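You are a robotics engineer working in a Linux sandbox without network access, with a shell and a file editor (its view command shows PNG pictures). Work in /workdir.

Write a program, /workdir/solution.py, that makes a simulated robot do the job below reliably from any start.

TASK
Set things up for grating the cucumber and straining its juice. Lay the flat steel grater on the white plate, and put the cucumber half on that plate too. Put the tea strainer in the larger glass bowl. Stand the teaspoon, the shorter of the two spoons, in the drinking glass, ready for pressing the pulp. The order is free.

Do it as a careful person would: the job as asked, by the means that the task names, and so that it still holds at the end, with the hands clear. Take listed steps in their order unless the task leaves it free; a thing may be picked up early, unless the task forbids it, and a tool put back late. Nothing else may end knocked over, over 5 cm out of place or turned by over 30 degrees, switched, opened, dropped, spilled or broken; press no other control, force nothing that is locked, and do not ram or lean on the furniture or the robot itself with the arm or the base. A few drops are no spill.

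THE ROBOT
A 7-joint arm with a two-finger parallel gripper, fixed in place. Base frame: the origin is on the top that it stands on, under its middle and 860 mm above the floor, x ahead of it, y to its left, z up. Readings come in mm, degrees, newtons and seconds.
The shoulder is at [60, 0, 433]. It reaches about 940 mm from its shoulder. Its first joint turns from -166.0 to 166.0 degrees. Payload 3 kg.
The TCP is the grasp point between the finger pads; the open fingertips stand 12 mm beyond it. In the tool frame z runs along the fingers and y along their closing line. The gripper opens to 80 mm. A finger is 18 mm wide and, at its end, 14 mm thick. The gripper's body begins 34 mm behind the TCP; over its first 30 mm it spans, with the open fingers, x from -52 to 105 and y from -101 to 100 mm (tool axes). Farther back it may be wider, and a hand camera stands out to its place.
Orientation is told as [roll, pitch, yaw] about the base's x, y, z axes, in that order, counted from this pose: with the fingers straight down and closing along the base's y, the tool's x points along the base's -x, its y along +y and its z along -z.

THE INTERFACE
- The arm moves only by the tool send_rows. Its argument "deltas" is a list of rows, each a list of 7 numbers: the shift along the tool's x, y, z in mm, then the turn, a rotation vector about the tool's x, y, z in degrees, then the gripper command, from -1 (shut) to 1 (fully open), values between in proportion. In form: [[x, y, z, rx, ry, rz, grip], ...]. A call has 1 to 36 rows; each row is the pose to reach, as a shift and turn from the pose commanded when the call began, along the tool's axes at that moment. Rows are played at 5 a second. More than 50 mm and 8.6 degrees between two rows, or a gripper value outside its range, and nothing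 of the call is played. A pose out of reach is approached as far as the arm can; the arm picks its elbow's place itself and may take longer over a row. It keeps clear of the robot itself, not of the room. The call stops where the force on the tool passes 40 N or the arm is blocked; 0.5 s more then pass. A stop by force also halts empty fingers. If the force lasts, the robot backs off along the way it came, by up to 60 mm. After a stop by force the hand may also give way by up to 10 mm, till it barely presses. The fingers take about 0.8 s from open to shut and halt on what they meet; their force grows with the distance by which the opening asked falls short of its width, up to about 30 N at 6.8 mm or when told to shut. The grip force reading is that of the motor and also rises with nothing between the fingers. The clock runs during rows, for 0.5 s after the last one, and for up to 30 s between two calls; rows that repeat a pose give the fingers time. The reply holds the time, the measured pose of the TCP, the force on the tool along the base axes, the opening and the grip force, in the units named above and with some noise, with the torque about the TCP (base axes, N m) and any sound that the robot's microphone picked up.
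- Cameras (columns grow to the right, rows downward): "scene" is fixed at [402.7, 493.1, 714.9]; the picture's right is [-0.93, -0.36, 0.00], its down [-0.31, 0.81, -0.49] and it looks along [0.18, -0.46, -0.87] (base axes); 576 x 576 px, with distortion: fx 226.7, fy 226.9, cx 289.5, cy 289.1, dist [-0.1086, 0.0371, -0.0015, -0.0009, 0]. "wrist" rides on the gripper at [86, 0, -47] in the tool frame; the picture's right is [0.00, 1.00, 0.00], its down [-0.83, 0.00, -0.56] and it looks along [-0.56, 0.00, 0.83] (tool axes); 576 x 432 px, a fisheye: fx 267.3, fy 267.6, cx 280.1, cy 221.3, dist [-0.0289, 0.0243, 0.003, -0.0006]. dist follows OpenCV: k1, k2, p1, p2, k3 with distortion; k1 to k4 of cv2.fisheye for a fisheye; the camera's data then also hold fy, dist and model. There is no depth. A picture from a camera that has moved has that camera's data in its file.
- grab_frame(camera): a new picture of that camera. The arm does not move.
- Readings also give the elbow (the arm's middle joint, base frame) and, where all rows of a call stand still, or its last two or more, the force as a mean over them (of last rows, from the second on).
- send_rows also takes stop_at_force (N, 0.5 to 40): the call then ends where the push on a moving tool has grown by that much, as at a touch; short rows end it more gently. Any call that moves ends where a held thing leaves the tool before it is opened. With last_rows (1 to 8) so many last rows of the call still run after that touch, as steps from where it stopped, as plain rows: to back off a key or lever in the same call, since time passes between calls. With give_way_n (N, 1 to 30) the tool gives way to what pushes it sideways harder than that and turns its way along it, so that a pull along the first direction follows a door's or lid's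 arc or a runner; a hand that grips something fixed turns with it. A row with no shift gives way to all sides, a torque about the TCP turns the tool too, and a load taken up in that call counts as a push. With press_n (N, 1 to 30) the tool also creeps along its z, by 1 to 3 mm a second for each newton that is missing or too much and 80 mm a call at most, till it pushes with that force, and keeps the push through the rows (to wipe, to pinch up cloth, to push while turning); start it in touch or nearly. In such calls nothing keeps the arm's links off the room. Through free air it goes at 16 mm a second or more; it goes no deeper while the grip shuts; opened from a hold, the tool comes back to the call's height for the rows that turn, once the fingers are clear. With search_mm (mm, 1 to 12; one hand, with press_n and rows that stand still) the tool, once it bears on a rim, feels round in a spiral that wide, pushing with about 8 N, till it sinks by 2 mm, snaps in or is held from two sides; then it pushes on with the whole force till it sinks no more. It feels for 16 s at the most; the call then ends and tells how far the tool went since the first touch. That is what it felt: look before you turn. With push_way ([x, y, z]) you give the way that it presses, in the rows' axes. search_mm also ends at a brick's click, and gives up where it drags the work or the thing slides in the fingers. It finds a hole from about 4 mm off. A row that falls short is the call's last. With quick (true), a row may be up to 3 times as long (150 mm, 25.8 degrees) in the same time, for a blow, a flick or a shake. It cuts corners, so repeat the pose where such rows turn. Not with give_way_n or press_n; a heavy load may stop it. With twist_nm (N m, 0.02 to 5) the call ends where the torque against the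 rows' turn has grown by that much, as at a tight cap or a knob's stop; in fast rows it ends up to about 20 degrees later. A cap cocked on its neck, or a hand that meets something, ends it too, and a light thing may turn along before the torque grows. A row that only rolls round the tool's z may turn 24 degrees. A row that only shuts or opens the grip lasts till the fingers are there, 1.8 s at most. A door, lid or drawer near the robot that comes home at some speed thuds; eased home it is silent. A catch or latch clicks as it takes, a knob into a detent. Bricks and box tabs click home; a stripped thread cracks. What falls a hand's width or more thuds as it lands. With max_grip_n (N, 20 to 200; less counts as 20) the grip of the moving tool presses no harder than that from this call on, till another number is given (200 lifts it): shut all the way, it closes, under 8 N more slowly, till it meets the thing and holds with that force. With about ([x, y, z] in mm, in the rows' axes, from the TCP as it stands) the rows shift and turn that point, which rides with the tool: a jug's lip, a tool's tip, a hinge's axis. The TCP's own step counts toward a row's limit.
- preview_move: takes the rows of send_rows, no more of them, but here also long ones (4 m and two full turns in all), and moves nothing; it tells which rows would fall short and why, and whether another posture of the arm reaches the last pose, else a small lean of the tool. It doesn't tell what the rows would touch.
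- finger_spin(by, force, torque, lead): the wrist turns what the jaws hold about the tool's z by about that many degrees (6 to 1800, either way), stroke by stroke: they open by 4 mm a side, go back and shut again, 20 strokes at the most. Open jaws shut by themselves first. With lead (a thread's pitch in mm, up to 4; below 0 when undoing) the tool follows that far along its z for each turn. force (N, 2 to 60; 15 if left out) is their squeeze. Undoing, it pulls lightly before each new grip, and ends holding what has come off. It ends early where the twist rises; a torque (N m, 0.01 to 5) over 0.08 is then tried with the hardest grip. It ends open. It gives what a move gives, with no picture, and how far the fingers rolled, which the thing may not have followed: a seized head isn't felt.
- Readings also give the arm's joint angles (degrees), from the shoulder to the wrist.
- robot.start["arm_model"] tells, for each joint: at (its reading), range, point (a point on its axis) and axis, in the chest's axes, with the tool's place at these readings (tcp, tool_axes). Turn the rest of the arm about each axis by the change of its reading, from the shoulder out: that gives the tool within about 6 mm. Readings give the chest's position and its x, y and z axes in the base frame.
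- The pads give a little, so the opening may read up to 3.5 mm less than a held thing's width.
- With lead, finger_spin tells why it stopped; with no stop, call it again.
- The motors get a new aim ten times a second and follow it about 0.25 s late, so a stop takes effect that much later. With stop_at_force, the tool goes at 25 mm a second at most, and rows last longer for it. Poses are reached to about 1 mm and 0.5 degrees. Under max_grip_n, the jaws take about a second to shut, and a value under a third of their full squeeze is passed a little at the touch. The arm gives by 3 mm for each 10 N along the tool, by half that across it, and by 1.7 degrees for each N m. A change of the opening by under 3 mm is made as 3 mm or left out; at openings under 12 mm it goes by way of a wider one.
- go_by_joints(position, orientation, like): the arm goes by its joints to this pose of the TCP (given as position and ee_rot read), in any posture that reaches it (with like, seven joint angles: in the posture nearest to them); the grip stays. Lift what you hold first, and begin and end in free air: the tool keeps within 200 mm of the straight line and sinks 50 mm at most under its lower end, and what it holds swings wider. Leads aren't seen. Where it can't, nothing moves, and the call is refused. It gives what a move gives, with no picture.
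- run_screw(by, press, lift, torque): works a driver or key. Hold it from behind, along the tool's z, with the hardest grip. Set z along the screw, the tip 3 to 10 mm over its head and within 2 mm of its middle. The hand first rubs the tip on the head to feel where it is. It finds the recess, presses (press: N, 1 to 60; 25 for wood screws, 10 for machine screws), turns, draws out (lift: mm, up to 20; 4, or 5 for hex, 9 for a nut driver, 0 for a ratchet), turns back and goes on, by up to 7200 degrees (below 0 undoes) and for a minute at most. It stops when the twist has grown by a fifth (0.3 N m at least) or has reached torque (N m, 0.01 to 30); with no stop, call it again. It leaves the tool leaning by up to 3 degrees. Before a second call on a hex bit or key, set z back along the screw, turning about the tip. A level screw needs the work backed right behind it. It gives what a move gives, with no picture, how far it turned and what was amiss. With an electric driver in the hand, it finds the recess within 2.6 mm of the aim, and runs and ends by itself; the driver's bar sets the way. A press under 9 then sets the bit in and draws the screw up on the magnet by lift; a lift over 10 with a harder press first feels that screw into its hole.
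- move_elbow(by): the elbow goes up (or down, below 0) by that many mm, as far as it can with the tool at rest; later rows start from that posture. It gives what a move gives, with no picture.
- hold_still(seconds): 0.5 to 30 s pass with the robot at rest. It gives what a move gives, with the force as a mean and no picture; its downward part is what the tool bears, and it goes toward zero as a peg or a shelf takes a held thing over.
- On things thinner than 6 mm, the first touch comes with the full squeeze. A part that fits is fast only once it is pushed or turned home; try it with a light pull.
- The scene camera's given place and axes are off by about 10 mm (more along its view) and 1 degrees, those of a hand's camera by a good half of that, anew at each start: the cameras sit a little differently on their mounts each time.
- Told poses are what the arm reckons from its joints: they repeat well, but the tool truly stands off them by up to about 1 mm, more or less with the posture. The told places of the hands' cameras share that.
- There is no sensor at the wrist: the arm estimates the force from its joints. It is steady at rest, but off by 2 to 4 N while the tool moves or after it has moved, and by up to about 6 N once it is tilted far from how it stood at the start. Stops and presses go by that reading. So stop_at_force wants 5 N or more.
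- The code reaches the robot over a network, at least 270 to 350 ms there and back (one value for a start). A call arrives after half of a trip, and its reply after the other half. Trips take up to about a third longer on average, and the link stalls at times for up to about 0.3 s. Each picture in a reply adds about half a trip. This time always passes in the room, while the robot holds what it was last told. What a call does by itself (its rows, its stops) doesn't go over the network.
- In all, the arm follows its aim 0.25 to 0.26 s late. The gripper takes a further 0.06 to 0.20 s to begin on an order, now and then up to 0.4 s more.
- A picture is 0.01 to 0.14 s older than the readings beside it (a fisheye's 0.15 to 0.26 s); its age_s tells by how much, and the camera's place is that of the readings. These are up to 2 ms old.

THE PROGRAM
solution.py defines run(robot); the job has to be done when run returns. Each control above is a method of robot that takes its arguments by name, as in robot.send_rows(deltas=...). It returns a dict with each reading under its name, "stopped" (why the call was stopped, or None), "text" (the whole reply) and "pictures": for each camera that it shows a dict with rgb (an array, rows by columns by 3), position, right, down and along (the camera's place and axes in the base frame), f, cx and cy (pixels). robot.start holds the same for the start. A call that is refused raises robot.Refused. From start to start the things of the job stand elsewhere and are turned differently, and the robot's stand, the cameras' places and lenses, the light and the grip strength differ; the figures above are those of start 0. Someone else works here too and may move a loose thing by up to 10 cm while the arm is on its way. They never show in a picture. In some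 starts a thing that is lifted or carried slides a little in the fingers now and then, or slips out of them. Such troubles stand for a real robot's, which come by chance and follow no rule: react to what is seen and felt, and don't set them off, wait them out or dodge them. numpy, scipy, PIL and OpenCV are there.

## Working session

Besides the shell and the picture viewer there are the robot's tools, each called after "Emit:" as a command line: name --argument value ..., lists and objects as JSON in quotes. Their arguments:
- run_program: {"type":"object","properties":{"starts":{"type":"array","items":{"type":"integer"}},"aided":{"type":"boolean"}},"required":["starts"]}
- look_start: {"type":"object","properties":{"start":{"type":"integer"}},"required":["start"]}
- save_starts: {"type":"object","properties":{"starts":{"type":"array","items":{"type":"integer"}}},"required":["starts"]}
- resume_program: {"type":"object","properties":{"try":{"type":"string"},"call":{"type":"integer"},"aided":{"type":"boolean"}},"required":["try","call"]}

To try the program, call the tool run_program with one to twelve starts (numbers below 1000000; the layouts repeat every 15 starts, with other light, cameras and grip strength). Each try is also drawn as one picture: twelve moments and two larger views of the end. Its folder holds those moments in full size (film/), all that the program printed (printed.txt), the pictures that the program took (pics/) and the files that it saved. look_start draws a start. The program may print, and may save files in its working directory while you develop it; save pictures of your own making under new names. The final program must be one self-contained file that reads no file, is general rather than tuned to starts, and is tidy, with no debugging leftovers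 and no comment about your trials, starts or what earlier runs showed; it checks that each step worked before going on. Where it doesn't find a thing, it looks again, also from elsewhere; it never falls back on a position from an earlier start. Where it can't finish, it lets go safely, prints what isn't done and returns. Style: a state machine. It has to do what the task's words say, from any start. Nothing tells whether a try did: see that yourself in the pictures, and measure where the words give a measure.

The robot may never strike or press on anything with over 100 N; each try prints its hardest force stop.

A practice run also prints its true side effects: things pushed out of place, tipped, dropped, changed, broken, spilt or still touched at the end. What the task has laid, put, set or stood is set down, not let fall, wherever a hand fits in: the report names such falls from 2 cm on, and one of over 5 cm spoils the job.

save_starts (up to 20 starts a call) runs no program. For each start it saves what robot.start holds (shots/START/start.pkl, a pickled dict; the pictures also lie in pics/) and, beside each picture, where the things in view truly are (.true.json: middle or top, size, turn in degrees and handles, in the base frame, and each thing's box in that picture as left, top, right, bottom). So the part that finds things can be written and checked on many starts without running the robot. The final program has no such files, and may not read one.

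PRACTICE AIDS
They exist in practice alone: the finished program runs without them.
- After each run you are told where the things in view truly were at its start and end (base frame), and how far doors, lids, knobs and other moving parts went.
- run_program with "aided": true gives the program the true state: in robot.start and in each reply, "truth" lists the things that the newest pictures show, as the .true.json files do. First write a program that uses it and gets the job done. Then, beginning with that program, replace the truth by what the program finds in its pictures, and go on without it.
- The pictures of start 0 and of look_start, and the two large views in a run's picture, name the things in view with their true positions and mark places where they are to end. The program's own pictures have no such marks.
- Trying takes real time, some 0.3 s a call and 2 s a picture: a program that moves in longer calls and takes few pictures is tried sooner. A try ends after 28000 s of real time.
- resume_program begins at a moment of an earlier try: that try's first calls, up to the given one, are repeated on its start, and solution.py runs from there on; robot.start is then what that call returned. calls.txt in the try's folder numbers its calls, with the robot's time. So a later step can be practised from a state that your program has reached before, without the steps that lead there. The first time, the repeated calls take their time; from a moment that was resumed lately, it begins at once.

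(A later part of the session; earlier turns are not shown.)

```bash
cd /workdir/dev; cat s1_arm.py s2_space.py
```

```text
import itertools
from dataclasses import dataclass, field, replace
from enum import Enum, auto

import cv2
import numpy as np
from scipy.optimize import least_squares
from scipy.sparse.csgraph import dijkstra
from scipy.spatial.transform import Rotation

# Lengths are in mm, angles in degrees, places in the base frame. The table top is z = 0.

UP = np.array([0.0, 0.0, 1.0])


# ---------------------------------------------------------------- geometry

def turn(axis, angle):
    """Rotation matrices about the x, y or z axis (0, 1, 2) for an array of angles."""
    angle = np.radians(angle)
    i, j = (axis + 1) % 3, (axis + 2) % 3
    m = np.zeros(np.shape(angle) + (3, 3))
    m[..., axis, axis] = 1
    m[..., i, i] = m[..., j, j] = np.cos(angle)
    m[..., j, i] = np.sin(angle)
    m[..., i, j] = -np.sin(angle)
    return m


def frame(place=(0, 0, 0), yaw=0.0, pitch=0.0, roll=0.0):
    """4 x 4 poses; the arguments broadcast. A positive pitch lowers the x axis."""
    axes = turn(2, yaw) @ turn(1, pitch) @ turn(0, roll)
    place = np.asarray(place, float)
    pose = np.zeros(np.broadcast_shapes(axes.shape[:-2], place.shape[:-1]) + (4, 4))
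    pose[..., :3, :3], pose[..., :3, 3], pose[..., 3, 3] = axes, place, 1
    return pose


def apply(pose, points):
    return np.asarray(points) @ np.swapaxes(pose[..., :3, :3], -1, -2) + pose[..., None, :3, 3]


def shifted(pose, by):
    pose = pose.copy()
    pose[..., :3, 3] += by
    return pose


def heading(vector):
    return np.degrees(np.arctan2(vector[..., 1], vector[..., 0]))


def unit(angle):
    return turn(2, angle)[..., 0]


def wrap(angle):
    return (angle + 180) % 360 - 180


def length(vector):
    return np.linalg.norm(vector, axis=-1)


def pose_gap(a, b):
    """Distance and angle between two poses."""
    return length(a[:3, 3] - b[:3, 3]), np.degrees(Rotation.from_matrix(a[:3, :3].T @ b[:3, :3]).magnitude())


def between(a, b, step, angle_step=6.0):
    """Poses along the straight way from a to b, the last of them b."""
    distance, angle = pose_gap(a, b)
    count = max(1, int(np.ceil(max(distance / step, angle / angle_step))))
    share = np.arange(1, count + 1)[:, None] / count
    poses = frame(a[:3, 3] + share * (b[:3, 3] - a[:3, 3]))
    spin = Rotation.from_matrix(a[:3, :3].T @ b[:3, :3]).as_rotvec()
    poses[:, :3, :3] = a[:3, :3] @ Rotation.from_rotvec(share * spin).as_matrix()
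    return poses


def combinations(*values):
    """One array for each argument; together they run through all combinations."""
    return np.array(list(itertools.product(*values)), float).T


# ---------------------------------------------------------------- the arm

SHOULDER = np.array([60.0, 0.0, 433.0])
UPPER_ARM, FOREARM, ELBOW_OFFSET, WRIST_OFFSET, TOOL_LENGTH = 316.0, 384.0, 82.5, 88.0, 207.0
LINK_STEPS = np.array([[0, 0, 0], [0, 0, 0], [ELBOW_OFFSET, 0, UPPER_ARM], [-ELBOW_OFFSET, 0, FOREARM],
                       [0, 0, 0], [-WRIST_OFFSET, 0, 0], [0, 0, TOOL_LENGTH]])
JOINT_AXES = (2, 1, 2, 1, 2, 1, 2)
JOINT_LOW = np.array([-160, -95, -160, 34, -160, -27, -203])
JOINT_HIGH = np.array([160, 95, 160, 168, 160, 150, 113])
DOWN = frame(pitch=180)
FULL_OPENING = 80.0
FINGERTIP = np.array([9.0, 14.0, 12.0])     # half its width, its thickness, its length beyond the TCP

# Balls (x, y, z, radius) that cover the links, each in the frame of its own joint.
LINK_BALLS = {
    2: [(0, 0, 170, 65), (20, 20, 250, 68), (82, 50, 316, 62)],
    3: [(0, -50, 0, 62), (-60, -10, 70, 66), (-82, 0, 130, 62)],
    4: [(0, 0, -200, 58), (0, 45, -150, 56), (0, 75, -90, 52), (0, 80, -35, 52), (0, 78, 0, 56)],
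    5: [(0, 0, 0, 58), (-45, 0, 0, 56), (-88, 0, 20, 50), (-88, 0, -35, 52)],
}
HAND_BALLS = np.array(
    [(x, y, -46, 12) for x in (-9, 9) for y in np.linspace(-90, 90, 11)]
    + [(0, y, -72, 29) for y in np.linspace(-75, 75, 5)]
    + [(0, 0, -125, 47), (0, -68, -128, 38), (0, 75, -105, 22),
       (94, 0, -59, 21), (68, 0, -76, 11), (48, 0, -87, 12), (-40, 0, -64, 19), (-40, 0, -82, 19)])


def finger_balls(opening):
    return np.array([(x, side * (opening / 2 + y), z, radius) for side in (-1, 1)
                     for x, y, z, radius in [(-3, 7, 5, 7), (3, 7, 5, 7), (0, 8, -6, 9), (0, 14, -17, 10),
                                             (0, 17, -27, 11)]])


def fingertip_corners(opening):
    x, y = combinations((-FINGERTIP[0], FINGERTIP[0]), (-opening / 2 - FINGERTIP[1], opening / 2 + FINGERTIP[1]))
    return np.column_stack([x, y, np.full(4, FINGERTIP[2])])


def link_frames(joints):
    """The frames of the seven joints and of the TCP, for joint angles of shape (..., 7)."""
    joints = np.asarray(joints, float)
    frames = np.zeros(joints.shape[:-1] + (8, 4, 4))
    frames[..., 3, 3] = 1
    axes, place = np.eye(3), SHOULDER
    for i in range(7):
        axes = axes @ turn(JOINT_AXES[i], joints[..., i])
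        frames[..., i, :3, :3], frames[..., i, :3, 3] = axes, place
        place = place + axes @ LINK_STEPS[i]
    frames[..., 7, :3, :3], frames[..., 7, :3, 3] = axes, place
    return frames


def tool_pose(joints):
    return link_frames(joints)[..., 7, :, :]


def postures(poses):
    """All postures that reach each of the poses, by steps of the last joint: (pose index, joints)."""
    last = np.arange(JOINT_LOW[6], JOINT_HIGH[6], 3.0)
    axes = poses[:, None, :3, :3] @ turn(2, -last)
    reach = poses[:, None, :3, 3] - TOOL_LENGTH * axes[..., 2] + WRIST_OFFSET * axes[..., 0] - SHOULDER
    upper, fore = np.hypot(UPPER_ARM, ELBOW_OFFSET), np.hypot(FOREARM, ELBOW_OFFSET)
    bend = ((reach ** 2).sum(-1) - upper ** 2 - fore ** 2) / (2 * upper * fore)
    q4 = np.arccos(np.clip(bend, -1, 1)) + np.arctan(ELBOW_OFFSET / UPPER_ARM) + np.arctan(ELBOW_OFFSET / FOREARM)
    across = ELBOW_OFFSET * (np.cos(q4) - 1) - UPPER_ARM * np.sin(q4)
    along = ELBOW_OFFSET * np.sin(q4) + UPPER_ARM * np.cos(q4) + FOREARM
    local = np.einsum("nkij,nki->nkj", axes, reach)
    sine = -local[..., 1] / across
    index, k = np.nonzero((abs(bend) < 1) & (abs(sine) < 1))
    q5 = np.arcsin(sine[index, k])
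    q5, index, k = np.r_[q5, np.pi - q5], np.r_[index, index], np.r_[k, k]
    q6 = np.arctan2(across[index, k] * np.cos(q5), along[index, k]) - np.arctan2(*local[index, k].T[[0, 2]])
    q4, q5, q6 = np.degrees(q4[index, k]), wrap(np.degrees(q5)), wrap(np.degrees(q6))
    m = axes[index, k] @ turn(1, -q6) @ turn(2, -q5) @ turn(1, -q4)
    sign = np.where(m[:, 2, 0] <= 0, 1, -1)
    q1 = heading(sign[:, None] * m[:, :2, 2])
    q2 = sign * np.degrees(np.arccos(np.clip(m[:, 2, 2], -1, 1)))
    q3 = np.degrees(np.arctan2(sign * m[:, 2, 1], -sign * m[:, 2, 0]))
    joints = np.column_stack([q1, q2, q3, q4, q5, q6, last[k]])
    inside = within_limits(joints)
    return index[inside], joints[inside]


def within_limits(joints, slack=0.0):
    return ((joints > JOINT_LOW - slack) & (joints < JOINT_HIGH + slack)).all(-1)


def awkwardness(joints):
    """Grows as the elbow swings aside, the wrist rolls over or a joint nears its limit."""
    room = np.minimum(joints - JOINT_LOW, JOINT_HIGH - joints)
    swing = joints[..., 2] * np.sin(np.radians(np.maximum(abs(joints[..., 1]), 15)))
    return (swing / 25) ** 2 + (joints[..., 4] / 90) ** 2 + (np.maximum(0, 1 - room / 15) ** 2).sum(-1)


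def follow(joints, poses):
    """The postures that the arm takes along rows (least joint motion), or None if it falls short."""
    joints, way = np.array(joints, float), []
    for pose in poses:
        for _ in range(4):
            frames = link_frames(joints)
            axes, tool = frames[np.arange(7), :3, JOINT_AXES], frames[7]
            jacobian = np.vstack([np.cross(axes, tool[:3, 3] - frames[:7, :3, 3]).T / 1000, axes.T])
            error = np.r_[(pose[:3, 3] - tool[:3, 3]) / 1000, cv2.Rodrigues(pose[:3, :3] @ tool[:3, :3].T)[0][:, 0]]
            if length(error) < 2e-4:
                break
            step = jacobian.T @ np.linalg.solve(jacobian @ jacobian.T + 1e-6 * np.eye(6), error)
            joints = joints + np.degrees(step)
        if length(error) > 3e-3 or not within_limits(joints, slack=3.0):
            return None
        way.append(joints)
    return np.array(way)


def arm_balls(frames):
    """Middles and radii of the balls round the links, for link frames."""
    balls = [np.array(b, float) for b in LINK_BALLS.values()]
    middles = [apply(frames[..., i, :, :], b[:, :3]) for i, b in zip(LINK_BALLS, balls)]
    return np.concatenate(middles, -2), np.concatenate(balls)[:, 3]


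# ---------------------------------------------------------------- free space

TABLE_HALF = np.array([750.0, 400.0])       # in the table's frame, y points to the wall
FLAT_THINGS, LOW_THINGS = 20.0, 50.0        # heights kept clear for things that are not looked for
NO_LOAD = np.zeros((0, 4))


@dataclass
class Block:
    """An upright box, rounded by a radius; with no size but the radius it is a cylinder."""
    pose: np.ndarray
    half: tuple
    heights: tuple
    margin: float
    radius: float = 0.0

    def distance(self, points):
        local = abs((points[..., :2] - self.pose[:2, 3]) @ self.pose[:2, :2])
        x, y = local[..., 0] - self.half[0], local[..., 1] - self.half[1]
        side = np.hypot(np.maximum(x, 0), np.maximum(y, 0)) + np.minimum(np.maximum(x, y), 0) - self.radius
        over = np.maximum(points[..., 2] - self.heights[1], self.heights[0] - points[..., 2])
        outside = np.hypot(np.maximum(side, 0), np.maximum(over, 0))
        return outside + np.minimum(np.maximum(side, over), 0) - self.margin


@dataclass
class Vessel:
    """A hollow round thing, given by the line of its inner wall as (radius, height) points."""
    middle: np.ndarray
    profile: tuple
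    margin: float

    def distance(self, points):
        spot = length(points[..., :2] - self.middle[:2]) + 1j * points[..., 2]
        corners = [complex(*corner) for corner in self.profile]
        gaps = [abs(spot - a - np.clip(((spot - a) / (b - a)).real, 0, 1) * (b - a))
                for a, b in zip(corners, corners[1:])]
        return np.min(gaps, axis=0) - self.margin


def block(pose, xs, ys, heights, margin):
    return Block(pose @ frame([np.mean(xs), np.mean(ys), 0]), (np.ptp(xs) / 2, np.ptp(ys) / 2), heights, margin)


def post(place, radius, top, margin):
    return Block(frame([place[0], place[1], 0]), (0, 0), (-50, top), margin, radius)


FOOT_RADIUS = 138.0
STAND = [block(frame(), (-190, 147), (-130, 216), (68, 103), 7), post((0, 0), FOOT_RADIUS, 70, 7),
         post((-155, 170), 32, 1300, 20)]
COLUMN = [post(SHOULDER, 85, 490, 15), block(frame(), (-95, 110), (-95, 95), (100, 220), 15)]


def furniture(table):
    """The wall with its shelf and brackets, and what stands beyond the table's two ends."""
    return [block(table, (-2000, 2000), (412, 900), (-900, 2000), 15),
            block(table, (-700, 400), (224, 450), (545, 800), 22),
            *[block(table, (x - 30, x + 65), ys, (low, 560), 22)
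              for x in (-540, 220) for ys, low in (((370, 450), 355), ((320, 450), 440), ((250, 450), 500))],
            block(table, (-1500, -770), (-230, 450), (-900, 330), 15),
            block(table, (770, 1500), (-230, 450), (-900, 280), 15)]


def clearance(obstacles, middles, radii):
    """The least free distance of balls of shape (..., n, 3) from the obstacles."""
    least = np.full(middles.shape[:-2], np.inf)
    for obstacle in obstacles if len(radii) else ():
        least = np.minimum(least, (obstacle.distance(middles) - radii).min(-1))
    return least


@dataclass
class Space:
    """The obstacles of a move, the opening of the fingers, and balls round what they hold (tool frame).

    Zones are regions in which things may stand. In short moves at the work, fingers and load may enter them,
    and the load may touch the vessels.
    """
    obstacles: list
    zones: list = field(default_factory=list)
    vessels: list = field(default_factory=list)
    opening: float = FULL_OPENING
    load: np.ndarray = field(default_factory=NO_LOAD.copy)

    def hand_room(self, poses):
        """Free distance round the hand. Fingers and load may come down to the table, the rest may not."""
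        balls = np.vstack([HAND_BALLS, finger_balls(self.opening), self.load])
        middles = apply(poses, balls[:, :3])
        body, hand = middles[..., :len(HAND_BALLS), :], slice(len(balls) - len(self.load))
        return np.minimum.reduce([clearance(self.obstacles + STAND + COLUMN, middles, balls[:, 3]),
                                  clearance(self.vessels, middles[..., hand, :], balls[hand, 3]),
                                  clearance(self.zones, body, HAND_BALLS[:, 3]),
                                  (body[..., 2] - HAND_BALLS[:, 3]).min(-1) - FLAT_THINGS])

    def arm_room(self, joints):
        middles, radii = arm_balls(link_frames(joints))
        outer = slice(-len(LINK_BALLS[4]) - len(LINK_BALLS[5]), None)
        return np.minimum.reduce([clearance(self.obstacles + self.zones + self.vessels + STAND, middles, radii),
                                  clearance(COLUMN, middles[..., outer, :], radii[outer]),
                                  (middles[..., 2] - radii).min(-1) - FLAT_THINGS])

    def travel_room(self, joints):
        """Free distance for free moves, in which all of the hand keeps over low things and out of the zones."""
        poses = tool_pose(joints)
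        balls = np.vstack([HAND_BALLS, finger_balls(self.opening), self.load])
        middles = apply(poses, balls[:, :3])
        return np.minimum.reduce([clearance(self.obstacles + self.zones + STAND + COLUMN, middles, balls[:, 3]),
                                  self.arm_room(joints), (middles[..., 2] - balls[:, 3]).min(-1) - LOW_THINGS])

    def way_from(self, joints, poses):
        """The posture at the end of a free way along the poses, or None."""
        way = follow(joints, poses)
        if way is None or min(self.hand_room(poses).min(), self.arm_room(way).min()) < 0:
            return None
        return way[-1]

    def best_postures(self, poses, near, tries=10):
        """For each pose its cheapest free posture and the cost of that, which is infinite if there is none."""
        best, costs = np.zeros((len(poses), 7)), np.full(len(poses), np.inf)
        index, joints = postures(poses)
        cost = awkwardness(joints) + 0.3 * length(joints - near) / 90
        order = np.lexsort((cost, index))
        rank = np.arange(len(order)) - np.searchsorted(index[order], index[order])
        order = order[(rank % 2 == 0) & (rank < 2 * tries)]
        index, joints = index[order], joints[order]
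        room = self.arm_room(joints)
        cost = np.where(room > 0, cost[order] + np.maximum(0, 1 - room / 30) ** 2, np.inf)
        order = np.argsort(-cost)
        best[index[order]], costs[index[order]] = joints[order], cost[order]
        return best, costs

    def route(self, start, goal, margin=15.0):
        """Postures that lead from start to goal by straight, free legs in joint space, or None."""
        ends = np.array([start, goal])
        end_room, end_places = np.minimum(self.travel_room(ends), margin) - 2, tool_pose(ends)[:, :3, 3]

        def free(joints):
            away = length(tool_pose(joints)[:, None, :3, 3] - end_places)
            return self.travel_room(joints) > np.minimum(margin, (end_room + 0.1 * away).min(-1))

        rng = np.random.default_rng(0)
        for count, spread in ((0, 0), (150, 12), (400, 30)):
            vias = start + rng.random((count, 1)) * (goal - start) + rng.normal(0, spread, (count, 7))
            vias = vias[within_limits(vias)]
            nodes = np.vstack([ends, vias[free(vias)] if count else vias])
            places = tool_pose(nodes)[:, :3, 3]
            costs = length(nodes[:, None] - nodes) + 0.2 * length(places[:, None] - places) + 20
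            proven = set()
            for _ in range(1 + count):
                before = dijkstra(costs, indices=0, return_predecessors=True)[1]
                if before[1] < 0:
                    break
                path = [1]
                while path[0] != 0:
                    path.insert(0, before[path[0]])
                for a, b in zip(path, path[1:]):
                    if (a, b) not in proven:
                        steps = int(abs(nodes[a] - nodes[b]).max() / 1.5) + 2
                        if not free(np.linspace(nodes[a], nodes[b], steps)).all():
                            costs[a, b] = costs[b, a] = 0
                            break
                        proven.add((a, b))
                else:
                    return nodes[path[1:]]
        return None


# ---------------------------------------------------------------- driving the arm

class Trouble(Exception):
    """A step did not come off."""


class Arm:
    """Moves the robot and keeps its newest reading and the pose that it was last told."""

    def __init__(self, robot):
        self.robot = robot
        self.grip = 1.0
        self.take(robot.start)

    def take(self, reading, told=None):
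        """Notes a reply; tells whether the tool got to the pose that it was told."""
        self.reading = reading
        roll, pitch, yaw = reading["ee_rot"]
        self.pose = frame(reading["position"], yaw, pitch, roll) @ DOWN
        self.joints = np.array(reading["joint angles"], float)
        self.width = reading["width"]
        distance, angle = pose_gap(self.pose, self.pose if told is None else told)
        arrived = not reading["stopped"] and distance < 2.0 and angle < 1.0
        self.told = told if arrived and told is not None else self.pose
        return arrived

    def play(self, poses, **options):
        """Plays the poses as rows; tells whether all of them were reached."""
        for first in range(0, len(poses), 36):
            part = np.array(poses[first:first + 36])
            steps = np.linalg.inv(self.told) @ part
            rows = np.column_stack([steps[:, :3, 3], Rotation.from_matrix(steps[:, :3, :3]).as_rotvec(degrees=True),
                                    np.full(len(part), self.grip)])
            if not self.take(self.robot.send_rows(deltas=rows.tolist(), **options), part[-1]):
                return False
        return True

    def glide(self, goal, step=20.0, **options):
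        return self.play(between(self.told, goal, step), **options)

    def set_opening(self, opening, **options):
        self.grip = 2 * opening / FULL_OPENING - 1
        self.play([self.told] * 3, **options)

    def swing(self, goal):
        """Goes straight in joint space, in pieces short enough for the tool to keep near each chord."""
        way = np.linspace(self.joints, goal, 21)
        places = tool_pose(way)[:, :3, 3]
        bulge = length(places - np.linspace(places[0], places[-1], 21)).max()
        if bulge > 120 or places[:, 2].min() < min(places[0, 2], places[-1, 2]) - 30:
            return self.swing(way[10]) and self.swing(goal)
        pose = tool_pose(goal)
        angles = Rotation.from_matrix((pose @ DOWN)[:3, :3]).as_euler("xyz", degrees=True)
        try:
            reply = self.robot.go_by_joints(position=pose[:3, 3].tolist(), orientation=angles.tolist(),
                                            like=np.asarray(goal).tolist())
        except self.robot.Refused as refusal:
            print("move refused:", refusal)
            return False
        return self.take(reply, pose)

    def travel(self, goal, space):
        route = space.route(self.joints, goal)
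        return route is not None and all(self.swing(posture) for posture in route)
```

```bash
cd /workdir/dev; cat s3_sight.py s4_things.py
```

```text
# ---------------------------------------------------------------- pictures

CAMERA = frame([86, 0, -47], yaw=90, roll=-34.25)       # the wrist camera in the tool frame, as told
PAD_CORNER = np.array([9.0, 49.3, 9.0])                 # outer tip corner of a dark pad, fingers open


def blur(image, sigma):
    if np.iscomplexobj(image):
        return blur(image.real, sigma) + 1j * blur(image.imag, sigma)
    return cv2.GaussianBlur(np.ascontiguousarray(image, np.float32), (0, 0), sigma)


def sample(image, spots):
    """The image's values at pixel places given as column + 1j * row."""
    if np.iscomplexobj(image):
        return sample(image.real, spots) + 1j * sample(image.imag, spots)
    flat = spots.reshape(-1, spots.shape[-1]).astype(np.complex64)
    values = cv2.remap(np.ascontiguousarray(image), flat.real.copy(), flat.imag.copy(), cv2.INTER_LINEAR)
    return values.reshape(spots.shape)


def level_grid(pose, half, step, height=0.0):
    """Points of a level rectangle round a pose, as rows along its x axis."""
    xs, ys = (np.arange(-(h // step), h // step + 1) * step for h in half)
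    return apply(pose, np.stack(np.broadcast_arrays(xs, ys[:, None], height), -1)).astype(np.float32)


class View:
    """A picture of the wrist camera, with that camera's pose and the parts that the hand hides."""

    def __init__(self, picture, tool, opening, mount):
        self.picture, self.tool, self.opening = picture, tool, opening
        self.told = frame(picture["position"])
        self.told[:3, :3] = Rotation.from_matrix(
            np.column_stack([picture["right"], picture["down"], picture["along"]])).as_matrix()
        self.rgb = np.asarray(picture["rgb"], np.float32)
        self.gray = self.rgb.mean(-1)
        self.fields = {}
        self.set_mount(mount)

    def set_mount(self, mount):
        self.pose = self.told @ mount
        self.place = self.pose[:3, 3]
        self.open_part = np.zeros(self.gray.shape, np.float32)
        self.open_part[4:-4, 4:-4] = 1
        balls = np.vstack([finger_balls(self.opening), HAND_BALLS[HAND_BALLS[:, 0] == 9]])
        middles = apply(self.tool, balls[:, :3])
        sizes = 1.3 * self.picture["f"] * balls[:, 3] / length(middles - self.place) + 6
        for spot, size in zip(self.project(middles)[0], sizes):
            cv2.circle(self.open_part, (int(spot.real), int(spot.imag)), int(size), 0, -1)
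        self.open_part = np.minimum(self.open_part, np.arange(len(self.gray))[:, None] < 390)

    def project(self, points, pose=None):
        """Pixel places of the points, and how well each is seen, from 0 to 1."""
        pose = (self.pose if pose is None else pose).astype(points.dtype)
        local = (points - pose[:3, 3]) @ pose[:3, :3]
        aside = np.hypot(local[..., 0], local[..., 1]) + 1e-6
        angle = np.arctan2(aside, local[..., 2])
        lens = self.picture
        bent = np.minimum(angle, 1.5)
        scale = bent * np.polyval(np.float32([*lens["dist"][3::-1], 1]), bent * bent) / aside
        spots = lens["cx"] + lens["f"] * scale * local[..., 0] + 1j * (lens["cy"] + lens["fy"] * scale * local[..., 1])
        return spots, sample(self.open_part, spots) * (angle < 1.02)

    def field(self, kind, distance):
        """A map of the picture, at a scale that suits things so far away.

        "green" and "pink" tell how much a pixel has that colour, "busy" how much sharp detail lies round it,
        and "edges" the strength and doubled direction of the edge through it.
        """
        scale = 2 ** (np.clip(np.round(2 * np.log2(350 / distance)), 0, 4) / 2)
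        if (kind, scale) not in self.fields:
            lit = self.gray > 60
            if kind == "edges":
                down, right = np.gradient(blur(self.gray, 0.9 * np.sqrt(scale)))
                along = (1j * right - down) ** 2
                grain = 3 * np.median(abs(along[lit & (self.gray < 250)])) + 0.2
                here, around = blur(abs(along), scale), blur(abs(along), 4 * scale)
                result = blur(along, scale) / (here + 1e-6) * np.maximum(here - 0.8 * around, 0) / (around + grain)
            elif kind == "busy":
                detail = blur(abs(blur(self.gray, 0.9) - blur(self.gray, 2.0)), 1.2 * scale)
                result = np.clip((detail - 1.5 * np.median(detail[lit])) / 3, 0, 1)
            else:
                red, green, blue = (blur(self.rgb, 1.0) / np.median(self.rgb[lit], axis=0)).transpose(2, 0, 1)
                lead = (np.minimum(green - blue, 2.5 * (green - red) + 0.3 * (green - blue)) if kind == "green"
                        else np.minimum(red - green, 2.5 * (blue - green)) - 0.25 * green)
                result = np.clip(5 * lead / (green + 0.05) - 0.3, 0, 1)
            self.fields[kind, scale] = result.astype(np.complex64 if kind == "edges" else np.float32)
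        return self.fields[kind, scale]

    def weight(self, points):
        """How much the view counts at these points: near and steep counts most."""
        distance = length(points - self.place)
        return (300 / np.maximum(distance, 220)) ** 3 * np.clip((self.place[2] - points[..., 2]) / distance, 0, 1)


def find_mount(views):
    """How the wrist camera truly sits on its mount, from where the open fingers' pads appear."""
    view, step = views[0], 0.25
    gray = np.log(np.mean([v.gray for v in views], axis=0) + 10)
    corners = []
    for side in (-1, 1):
        ys, zs = np.arange(20, 85, step), np.arange(-25, 45, step)
        plane = apply(view.tool, np.stack(np.broadcast_arrays(PAD_CORNER[0], side * ys, zs[:, None]), -1))
        spots = view.project(plane, view.told)[0]
        patch = blur(sample(gray, spots), 1.5)
        along, outward = np.gradient(patch)
        tip = cv2.blur(along, (26, 1), anchor=(25, 0))
        flank = cv2.blur(outward, (1, 40), anchor=(0, 39))
        dark = np.maximum(np.median(patch) - cv2.blur(patch, (26, 40), anchor=(25, 39)), 0)
        match = np.maximum(np.roll(tip, 4, axis=1), 0) * np.maximum(np.roll(flank, 4, axis=0), 0) * dark
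        corners.append(spots.flat[match.argmax()])
    true = apply(view.tool, [PAD_CORNER * (1, -1, 1), PAD_CORNER])

    def misfit(x):
        miss = view.project(true, view.told @ frame(x[:3], x[3]))[0] - corners
        return np.r_[miss.real, miss.imag, x / (20, 20, 40, 2)]

    x = least_squares(misfit, np.zeros(4)).x
    return frame(x[:3], x[3]) if length(x[:3]) < 35 and abs(x[3]) < 3 else None


def find_table(views):
    """The table's frame and a score from 0 to 1: its top is a rectangle brighter than what lies round it."""
    step, half = 5.0, 1600
    grid = level_grid(frame(), (half, half), step)
    slope, total = 0, 0.004
    for view in views:
        spots, seen = view.project(grid)
        down, right = np.gradient(blur(np.log(sample(blur(view.gray, 1.0), spots) + 10), 1.0))
        weight = cv2.erode(seen, np.ones((9, 9))) * np.sqrt(view.weight(grid))
        slope, total = slope + weight * (right + 1j * down) / (np.hypot(right, down) + 0.015), total + weight
    slope = slope / total
    wide, deep = (TABLE_HALF / step).astype(int)

    def best_at(yaw):
        turned = level_grid(frame(yaw=yaw) @ frame([0, TABLE_HALF[1] / 2, 0]), TABLE_HALF * (2, 1.5), step)
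        local = sample(slope, (turned[..., 0] + half + 1j * (turned[..., 1] + half)) / step)
        local = local * np.complex64(np.exp(-1j * np.radians(yaw)))
        long, short = cv2.blur(local.imag.copy(), (2 * wide, 1)), cv2.blur(local.real.copy(), (1, 2 * deep))
        middles = np.s_[deep:-deep, wide:-wide]
        score = (1.5 * np.roll(long, deep, 0) - 0.5 * np.roll(long, -deep, 0)
                 + 0.5 * (np.roll(short, wide, 1) - np.roll(short, -wide, 1)))[middles]
        return float(score.max()), yaw, tuple(turned[middles].reshape(-1, 3)[score.argmax()])

    rough = max(map(best_at, np.arange(-180, 180, 1.5)))[1]
    score, yaw, place = max(map(best_at, rough + np.arange(-1, 1.1, 0.25)))
    return frame(place, yaw), score


# ---------------------------------------------------------------- fitting shapes to pictures

@dataclass
class Pattern:
    """Weighted points, with directions, at which a thing shows in one kind of map (see View.field)."""
    points: np.ndarray
    directions: np.ndarray
    weights: np.ndarray
    kind: str

    def __add__(self, other):
        return Pattern(np.vstack([self.points, other.points]), np.vstack([self.directions, other.directions]),
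                       np.r_[self.weights, other.weights], self.kind)

    def moved(self, matrix):
        return Pattern(apply(matrix, self.points), self.directions @ matrix[:3, :3].T, self.weights, self.kind)

    def mirrored(self):
        return self + self.moved(np.diag([1.0, -1, 1, 1]))

    def shares(self):
        return (self.weights / self.weights[self.weights > 0].sum()).astype(np.float32)

    def reach(self):
        return length(self.points[:, :2]).max()

    def scores(self, poses, views):
        """How well the pattern fits the views at each of the poses, from 0 to 1."""
        points = apply(poses, self.points).astype(np.float32)
        directions = (self.directions @ np.swapaxes(poses[:, :3, :3], 1, 2)).astype(np.float32)
        found, total = 0, 0.05
        for view in views:
            spots, seen = view.project(points)
            response = sample(view.field(self.kind, length(points.mean((0, 1)) - view.place)), spots)
            if self.kind == "edges":
                step = view.project(points + directions)[0] - spots + 1e-6
                response = np.minimum((response * step.conj() / step).real, 1.0)
            weight = seen * view.weight(points)
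            found, total = found + weight * response, total + weight
        shown = (total > 0.06) @ np.maximum(self.shares(), 0)
        return (found / total) @ self.shares() / np.minimum(shown + 0.25, 1).clip(0.7)

    def refine(self, pose, views, freedoms=("x", "y", "yaw"), span=3.0, about=None):
        """The best fitting pose near the given one, and its score. The freedoms count in the frame about."""
        about = frame(pose[:3, 3], heading(pose[:2, 0])) if about is None else about
        steps = dict.fromkeys(("x", "y", "z", "yaw", "pitch", "roll"), np.zeros(3 ** len(freedoms)))
        steps.update(zip(freedoms, combinations(*[(0, -1, 1)] * len(freedoms))))
        shifts = np.column_stack([steps["x"], steps["y"], steps["z"]])
        turns = np.degrees([steps["yaw"], steps["pitch"], 3 * steps["roll"]]) / self.reach()
        while span > 0.3:
            poses = about @ frame(span * shifts, *(span * turns)) @ np.linalg.inv(about) @ pose
            score = self.scores(poses, views)
            pose, span = poses[score.argmax()], span * (0.75 if score.argmax() else 0.5)
        return pose, float(score.max())


def line(corners, weight=1.0, spacing=5.0, kind="edges"):
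    corners = np.array(corners, float)
    run = np.r_[0, np.cumsum(length(np.diff(corners, axis=0)))]
    stops = np.linspace(0, run[-1], max(2, round(run[-1] / spacing) + 1))
    ends = np.column_stack([np.interp(stops, run, c) for c in corners.T])
    steps = np.diff(ends, axis=0)
    return Pattern(ends[:-1] + steps / 2, steps / length(steps)[:, None], np.full(len(steps), weight), kind)


def oval(middle, half_length, half_width, weight=1.0, count=40, pitch=0.0, kind="edges"):
    angles, size = np.arange(count) * 360 / count, (half_length, half_width, 0)
    steps = unit(angles + 90) * size
    flat = Pattern(unit(angles) * size, steps / length(steps)[:, None], np.full(count, weight), kind)
    return flat.moved(frame(middle, pitch=pitch))


def ring(radius, height, weight=1.0, count=48, kind="edges"):
    return oval((0, 0, height), radius, radius, weight, count, kind=kind)


def best_views(views, place, count=5):
    return sorted(views, key=lambda view: -float(view.weight(place) * view.project(place[None])[1][0]))[:count]


class Chart:
    """What several views show over a patch of the table, merged on a grid, level by level."""
    STEP, LEVEL, BORDER = 2.0, 8.0, 100

    def __init__(self, views, pose, half):
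        self.views, self.yaw = views, heading(pose[:2, 0])
        self.grid = level_grid(pose, half, self.STEP)
        self.layers = {}

    def layer(self, kind, level):
        if (kind, level) not in self.layers:
            height = (level + 0.5) * self.LEVEL
            grid = self.grid + np.float32([0, 0, height])
            found, total = np.zeros(grid.shape[:2], np.complex64), np.full(grid.shape[:2], 0.15, np.float32)
            for view in self.views:
                rows, columns = np.nonzero(view.project(grid[::16, ::16])[1] * view.weight(grid[::16, ::16]) > 0.04)
                if len(rows) < 2:
                    continue
                part = np.s_[max(16 * rows.min() - 16, 0):16 * rows.max() + 16,
                             max(16 * columns.min() - 16, 0):16 * columns.max() + 16]
                spots, seen = view.project(grid[part])
                response = sample(view.field(kind, 0.7 * max(view.place[2] - height, 50)), spots)
                if kind == "edges":
                    edges, (down, right), response = response, np.gradient(spots), 0
                    for way in np.exp(1j * np.radians([0, 60, 120])).astype(np.complex64):
                        step = right * way.real + down * way.imag + 1e-6
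                        response = response + np.minimum((edges * step.conj() / step).real, 1.0) * (way * way / 1.5)
                weight = seen * view.weight(grid[part])
                found[part] += weight * response
                total[part] += weight
            found /= total
            self.layers[kind, level] = [np.pad(part, self.BORDER) for part in (found.real, found.imag)]
        return self.layers[kind, level]

    def search(self, pattern, is_round, count):
        """The poses on the table at which the pattern fits best, clear of the robot's foot."""
        rows, columns = self.grid.shape[:2]
        best, best_yaw = np.zeros((rows, columns), np.float32), np.zeros((rows, columns), np.float32)
        for yaw in [0] if is_round else np.arange(0, 360, np.degrees(4 / pattern.reach())):
            turned, score = pattern.moved(frame(yaw=yaw)), np.zeros_like(best)
            doubled = unit(2 * heading(turned.directions) * (pattern.kind == "edges"))[:, :2]
            for point, factors in zip(turned.points, doubled * pattern.shares()[:, None]):
                column, row = np.round(point[:2] / self.STEP).astype(int) + self.BORDER
                for layer, factor in zip(self.layer(pattern.kind, int(max(point[2], 0) // self.LEVEL)), factors):
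                    cv2.scaleAdd(layer[row:row + rows, column:column + columns], float(factor), score, score)
            best_yaw[score > best] = yaw
            best = np.maximum(best, score)
        best[length(self.grid) < FOOT_RADIUS + (pattern.reach() if is_round else 10)] = 0
        poses = []
        for _ in range(count):
            row, column = np.unravel_index(best.argmax(), best.shape)
            poses.append(frame(self.grid[row, column], self.yaw + best_yaw[row, column]))
            cv2.circle(best, (int(column), int(row)), 5, 0, -1)
        return poses


def true_mount(mount, views, things):
    """Tilts the camera about the fingertips, which it has right already, till the views agree best on the things."""
    pivot = frame(apply(np.linalg.inv(CAMERA @ mount), [PAD_CORNER * (1, 0, 1)])[0])
    chosen = [(thing, best_views(views, thing.pose[:3, 3], 6)) for thing in things]

    def agreement(candidate):
        for view in views:
            view.pose = view.told @ candidate
        return sum(thing.outline.refine(thing.pose, near, span=2.0)[1] for thing, near in chosen)

    for step in (0.4, 0.3, 0.15):
        tilts = frame((0, 0, 0), 0, *(step * combinations((0, -1, 1), (0, -1, 1))))
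        mount = max(mount @ pivot @ tilts @ np.linalg.inv(pivot), key=agreement)
    agreement(mount)
    return mount
```

```bash
cd /workdir/dev; cat s5_models.py s6_plan.py
```

```text
# ---------------------------------------------------------------- the things

@dataclass
class Grip:
    """A place where the fingers may close: along a thing's y axis, turned by yaw."""
    point: tuple
    width: float
    opening: float
    cost: float = 0.0
    yaw: float = 0.0
    for_parking: bool = False       # good only for moving the thing to where it can be taken better


@dataclass(eq=False)
class Thing:
    """A kind of thing, in its own frame as it lies on the table, and where it was last seen."""
    name: str
    outline: Pattern
    least: float                    # the score from which a fit is believed
    body: Pattern = None            # where it looks busy, and where beside it the table looks calm
    balls: np.ndarray = None        # cover of a long thing: x, y, z, radius
    wall: tuple = None              # (radius, height) points of a round thing, from its floor to its rim
    grips: tuple = ()
    pose: np.ndarray = None
    placed: bool = False

    def score(self, pose, views):
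        edges = self.outline.scores(pose[None], views)[0]
        return float(edges if self.body is None else edges * max(self.body.scores(pose[None], views)[0], 0))

    def fit(self, pose, views, **options):
        """The best fitting pose near the given one, and its score."""
        options.setdefault("freedoms", ("x", "y") if self.wall else ("x", "y", "yaw"))
        pose = self.outline.refine(pose, views, **options)[0]
        return pose, self.score(pose, views)

    def search(self, chart, count=8):
        """Fits all over the chart, the best first."""
        poses = chart.search(self.outline, bool(self.wall), count)
        return sorted((self.fit(pose, best_views(chart.views, pose[:3, 3])) for pose in poses), key=lambda f: -f[1])

    def middle(self, pose=None):
        return apply(self.pose if pose is None else pose, self.outline.points).mean(0)

    def view_distance(self):
        return 150 + 0.8 * self.outline.reach()

    def cover(self, pose):
        return np.column_stack([apply(pose, self.balls[:, :3]), self.balls[:, 3]])

    def obstacle(self, margin=3.0):
        if self.wall:
            return post(self.pose[:3, 3], self.wall[-1][0] + 2, self.wall[-1][1], margin)
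        level = frame(self.pose[:3, 3] * (1, 1, 0), heading(self.pose[:2, 0]))
        balls = self.cover(np.linalg.inv(level) @ self.pose)
        low, high = (balls[:, :3] - balls[:, 3:]).min(0), (balls[:, :3] + balls[:, 3:]).max(0)
        return block(level, (low[0], high[0]), (low[1], high[1]), (-50, high[2]), margin)


def beads(corners, radius, spacing):
    points = line(corners, spacing=spacing).points
    return np.column_stack([points, np.full(len(points), radius)])


def spoon(name, size, grips=()):
    def lifted(corners):
        return [(x, y, np.interp(x, (-50, -30, -10, 10, 24, 70), (2.5, 5.5, 9.5, 12.5, 13, 10))) for x, y in corners]

    scale = np.diag([size, size, size, 1])
    outline = (line(lifted([(-68, 3.5), (-62, 4.7), (-50, 4.5), (-30, 3.7), (-10, 2.6), (10, 2), (24, 2.5)]), 1, 5.5)
               + line(lifted([(-69.5, 0), (-69.5, 3)]), 2)).mirrored() + oval((47.5, 0, 11.5), 22.5, 14.3, 1, 24, 4)
    calm = (line(lifted([(-68, 16), (-50, 16), (10, 16)]), -0.7, 8) + line(lifted([(-77, 1.5), (-92, 1.5)]), -3)
            + line(lifted([(26, 21), (47, 25), (68, 20), (79, 8), (80, 0)]), -1.5, 6))
    body = (line(lifted([(-66, 0), (-50, 0), (10, 0), (66, 0)]), kind="busy") + oval((47.5, 0, 11.5), 18, 11, 1, 12)
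            + calm.mirrored())
    balls = np.vstack([beads(lifted([(-70, 0), (-50, 0), (10, 0), (30, 0)]), 4.5, 9),
                       [(x, y, 7, 7) for x, y in [(34, 0), (42, -7), (42, 7), (53, -7), (53, 7), (63, 0)]]])
    return Thing(name, outline.moved(scale), 0.2, body.moved(scale), balls * size, grips=grips)


def grater():
    def lifted(corners):
        return [(x, y, 2.5) for x, y in corners]

    outline = line(lifted([(-124, 0), (-121, 8), (-112, 14), (-50, 14), (-41, 9), (-19, 5), (-14, 8), (-10, 18),
                           (-3, 28), (6, 32.5), (117.5, 32.5), (121.5, 16), (123, 0)]), spacing=7)
    body = (line(lifted([(-110, 14), (-50, 14), (-19, 5), (8, 26), (116, 26), (116, 9), (10, 9)]), 1, 12, "busy")
            + line(lifted([(-137, 0), (-115, 28), (-25, 28), (2, 45), (130, 45), (136, 0)]), -1, 12)
            + line(lifted([(-105, 0), (-55, 0)]), -1, 12))
    rim = line(lifted([(-122, 0), (-112, 12), (-50, 12), (-19, 3), (4, 30), (120, 30), (120, 0)]), spacing=18)
    balls = np.column_stack([rim.mirrored().points, np.full(2 * len(rim.points), 3.0)])
    grips = (Grip((32, 0, 2.5), 66, 80), Grip((65, 0, 2.5), 66, 80, 0.7), Grip((100, 0, 2.5), 66, 80, 2.5),
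             Grip((-62, 0, 2.5), 30, 50, 2.0), Grip((-100, 0, 2.5), 30, 50, 4.0))
    return Thing("grater", outline.mirrored(), 0.3, body.mirrored(), balls, grips=grips)


def strainer():
    def lifted(corners):
        return [(x, y, 24.2 + 0.255 * x) for x, y in corners]

    wires = (line(lifted([(-92.5, 0), (-91, 5), (-85, 8.3), (-8, 6.2), (11, 9.5)]))
             + line(lifted([(80, 8), (88, 7), (90.5, 4), (90.5, 0)])))
    body = (line(lifted([(-88, 7), (11, 7), (30, 22), (60, 22), (72, 5), (35, 8)]), 1, 9, "busy")
            + line(lifted([(-104, 0), (-92, 21), (-8, 21), (20, 42), (46, 48), (75, 39), (100, 14)]), -0.8, 9))
    basket = oval(BASKET, 30, 30, count=10, pitch=-HANDLE_SLOPE).points
    balls = np.vstack([beads(lifted([(-92, y), (11, y)]), 3, 15) for y in (-6, 6)]
                      + [np.column_stack([basket, np.full(10, 5)]), [(86, 0, 46, 6), (47, 0, 22, 22)]])
    grips = [Grip(lifted([(x, 0)])[0], 15, 34, cost) for x, cost in ((-10, 0), (-25, 0.3), (-45, 1), (-65, 2))]
    grips += [Grip(BASKET + (0, 0, 1), 70, 80, 2, yaw, True) for yaw in (-50, -35, 35, 50)]
    grips += [Grip(lifted([(BASKET + 33 * unit(way))[:2]])[0], 2, 26, 3, way - 90, True)
              for way in (-55, -35, 35, 55)]
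    return Thing("tea strainer", wires.mirrored() + oval(BASKET, 35, 35, pitch=-HANDLE_SLOPE), 0.2, body.mirrored(),
                 balls, grips=tuple(grips))


def cucumber():
    outline = (line([(-28, 0, 20), (-14, 12, 20), (30, 14, 20), (30, 5, 20), (-15, 4, 20)], kind="green")
               + line([(-48, 0, 20), (-40, 22, 20), (-15, 31, 20), (48, 31, 20), (48, 0, 20)], -1.2, 6))
    balls = np.array([(-19, 0, 20, 17), (0, 0, 20, 20), (17, 0, 20, 20), (30, -13, 20, 8), (30, 13, 20, 8)], float)
    return Thing("cucumber half", outline.mirrored(), 0.6, balls=balls, grips=(Grip((3, 0, 21), 40, 64),))


BASKET, HANDLE_SLOPE = np.array([44.3, 0, 35.5]), 14.3      # middle of the strainer's rim, and its slope
SPOON_TIP = np.array([70.0, 0, 10])
BACK_ROW, JAR_HEIGHT, BOTTLE_HEIGHT = 232.0, 98.0, 155.0       # jars and a bottle stand along the wall
PLATE_FLOOR, BOWL_FLOOR, GLASS_FLOOR = 8.5, 7.0, 15.0


def all_things():
    teaspoon_grips = tuple(Grip((x, 0, z), 8, 26, cost) for x, z, cost in
                           ((-50, 2.5, 0.3), (-38, 4.3, 0), (-26, 6.3, 0.2), (-5, 10.3, 1), (15, 12.7, 1.5)))
    things = [
        grater(), cucumber(), strainer(), spoon("teaspoon", 1, teaspoon_grips), spoon("tablespoon", 1.35),
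        Thing("plate", ring(111, 19.5, count=72), 0.35, wall=((97, 8), (104, 22), (111, 22))),
        Thing("large bowl", ring(79.3, 68.5, count=72) + ring(42.5, 8, 0.4), 0.22,
              wall=((40, 7), (57, 21), (67, 36), (73, 51), (77, 69), (80, 69))),
        Thing("drinking glass", ring(38.5, 91.5) + ring(34, 10, 0.3), 0.5, wall=((31, 15), (37, 92), (40, 92))),
        Thing("small bowl", ring(49.5, 48.5), 0.35, wall=((50, 49),)),
        Thing("dish", ring(42, 29), 0.45, wall=((43, 30),)),
        Thing("bottle", ring(8, 144, count=8, kind="pink") + ring(30, 144, -0.4, 12), 0.25, wall=((34, 153),))]
    return {thing.name: thing for thing in things}


# Each of these gives the poses in which a thing may be let go, in its target's frame, and their costs.

def grater_places():
    """The blade's end on the plate's floor and the handle on its rim, to one side to leave room."""
    yaw, side = combinations(range(0, 360, 15), (-24, 24))
    return frame(yaw=yaw) @ frame(np.column_stack([0 * side - 44, side, 0 * side + PLATE_FLOOR + 9]), 0, 4.2), 0 * yaw


def cucumber_places():
    way, out, yaw = combinations(range(0, 360, 20), (46, 54, 60), range(0, 360, 30))
    return frame(unit(way) * out[:, None] + PLATE_FLOOR * UP, way + yaw), (out - 46) / 50


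def strainer_places():
    """The basket on the bowl's floor and the handle on its rim."""
    yaw = np.arange(0.0, 360, 10)
    return frame(yaw=yaw) @ frame([3, 0, BOWL_FLOOR + BASKET[2]], 0, HANDLE_SLOPE + 18.5) @ frame(-BASKET), 0 * yaw


def teaspoon_places():
    """The tip on the middle of the glass's floor, the handle leaning toward the rim."""
    way, lean, spin = combinations(range(0, 360, 30), (4, 12, 21), range(0, 360, 30))
    standing = frame(yaw=way) @ frame([2, 0, GLASS_FLOOR + 2], 0, 90 - lean) @ frame(roll=spin, pitch=3)
    return standing @ frame(-SPOON_TIP), (21 - lean) / 20


@dataclass(eq=False)
class Job:
    words: str
    thing: str
    target: str
    places: callable
    rise: float                     # how far over its place the thing starts down
    done: bool = False
    tries: int = 0


def all_jobs():
    return [Job("lay the grater on the plate", "grater", "plate", grater_places, 70),
            Job("put the cucumber half on the plate", "cucumber half", "plate", cucumber_places, 70),
            Job("put the tea strainer in the larger bowl", "tea strainer", "large bowl", strainer_places, 95),
            Job("stand the teaspoon in the glass", "teaspoon", "drinking glass", teaspoon_places, 105)]


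# ---------------------------------------------------------------- planning

TIP_GAP = 0.5           # between the fingertips and what the thing lies on
TOUCH = 8.0             # N, at which a way down ends
AWKWARD = 8.0           # the cost of a plan from which it may be better to move the thing and take it anew
LET_GO = 14.0           # how much wider than the thing the fingers open to let go


@dataclass
class Move:
    """A pose at the work, the hover pose from which a straight way leads to it, and the posture at that."""
    pose: np.ndarray
    hover: np.ndarray
    posture: np.ndarray
    cost: float


def grasps(thing):
    """Tool poses for taking the thing where it lies, their costs, and the grip that each uses."""
    index, tilt, roll, flip = combinations(range(len(thing.grips)), (-43, -30, -15, 0, 15, 25, 35, 43),
                                           (0, -7, 7, -15, 15), (0, 180))
    grips = [thing.grips[int(i)] for i in index]
    across = frame(apply(thing.pose, [grip.point for grip in grips]),
                   heading(thing.pose[:2, 0]) + np.array([grip.yaw for grip in grips]), 0, roll)
    poses = across @ frame(pitch=-tilt) @ frame(yaw=flip) @ DOWN
    tips = apply(poses, np.array([fingertip_corners(grip.opening) for grip in grips]))[..., 2].min(-1)
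    rise = np.maximum(max(thing.pose[2, 3], 0) + TIP_GAP - tips, 0) / across[:, 2, 2]
    poses = shifted(poses, rise[:, None] * across[:, :3, 2])
    held = apply(np.linalg.inv(poses) @ thing.pose, thing.balls[:, :3])
    gaps = length(held[:, :, None] - HAND_BALLS[:, :3]) - thing.balls[:, 3, None] - HAND_BALLS[:, 3]
    pinches = np.array([fingertip_corners(grip.width) - (0, 0, 1.5) for grip in grips]) * (1, 0, 1)
    pinches[..., 1] = np.outer([grip.width / 2 for grip in grips], (-1, 1, -1, 1))
    reaches = apply(poses, pinches)[..., 2].reshape(-1, 2, 2).min(1).max(1) < across[:, 2, 3] + 1.5
    out_of_sight = np.clip(-held[..., 0].mean(1) / 30, 0, 1)
    costs = np.array([grip.cost for grip in grips]) + (tilt / 45) ** 2 + (roll / 7) ** 2 + 1.5 * out_of_sight
    good = np.nonzero((gaps.min((1, 2)) > 2) & reaches)[0]
    return poses[good], costs[good], [grips[i] for i in good]


def pick_moves(thing, space, near):
    """Yields (move, grip) for the ways of taking the thing, the cheapest first."""
    poses, costs, grips = grasps(thing)
    room = np.array([replace(space, opening=grip.opening).hand_room(pose) for pose, grip in zip(poses, grips)])
    joints, strain = space.best_postures(poses, near)
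    costs = np.where(room > 0, costs + strain + np.maximum(0, 1 - room / 12) ** 2, np.inf)
    for i in np.argsort(costs)[:np.isfinite(costs).sum()]:
        outward = unit(heading(poses[i, :2, 3]))
        for way in (UP - poses[i, :3, 2], UP, -poses[i, :3, 2], UP + 0.4 * outward, UP - 0.4 * outward):
            hover = shifted(poses[i], 85 * way / way[2])
            posture = replace(space, opening=grips[i].opening).way_from(joints[i], between(poses[i], hover, 22))
            if posture is not None and space.hand_room(hover) > 0:
                yield Move(poses[i], hover, posture, costs[i]), grips[i]
                break


def place_move(places, costs, rise, held, space, near):
    """The cheapest way to bring a thing, held at that pose in the tool frame, to one of the places, or None."""
    poses = places @ np.linalg.inv(held)
    room = space.hand_room(poses)
    poses, costs = poses[room > 0], (costs + 2 * np.maximum(0, 1 - room / 12) ** 2)[room > 0]
    if not len(poses):
        return None
    joints, strain = space.best_postures(poses, near, tries=5)
    costs = costs + strain + (np.degrees(np.arccos(-poses[:, 2, 2])) / 60) ** 2
    for i in np.argsort(costs)[:min(np.isfinite(costs).sum(), 12)]:
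        hover = shifted(poses[i], rise * UP)
        posture = space.way_from(joints[i], between(poses[i], hover, 20))
        if posture is not None and replace(space, load=NO_LOAD).way_from(joints[i], way_out(poses[i])) is not None:
            return Move(poses[i], hover, posture, costs[i])
    return None


def way_out(pose):
    """Poses that draw the fingers off a thing, first along themselves and then up."""
    back = shifted(pose, -40 * pose[:3, 2])
    return np.concatenate([between(pose, back, 10), between(back, shifted(back, 45 * UP), 23)])


def viewpoints(place, distance, slant, others, space, near, across=None):
    """Postures for looking at a place, the best first. They differ from the other camera poses given."""
    slants, sides, rolls = combinations((0, 15, 30, 45, 55), range(0, 360, 30), range(0, 360, 30))
    cameras = frame(place, sides, slants) @ frame([0, 0, distance], rolls - sides, 0, 168)
    poses = cameras @ np.linalg.inv(CAMERA)
    costs = 0.7 * ((slants - slant) / 15) ** 2
    for other in others:
        costs += 6 * np.maximum(0, 1 - length(cameras[:, :3, 3] - other[:3, 3]) / (0.6 * distance))
    if across is not None:
        costs += 2 * (1 - (cameras[:, :3, 0] @ across) ** 2)
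    free = (space.hand_room(poses) > 20) & (poses[:, 2, 3] > LOW_THINGS + 30)
    joints, strain = space.best_postures(poses[free], near, tries=5)
    costs = costs[free] + strain + length(joints - near) / 200
    costs[space.travel_room(joints) < 10] = np.inf
    return joints[np.argsort(costs)[:min(np.isfinite(costs).sum(), 4)]]
```

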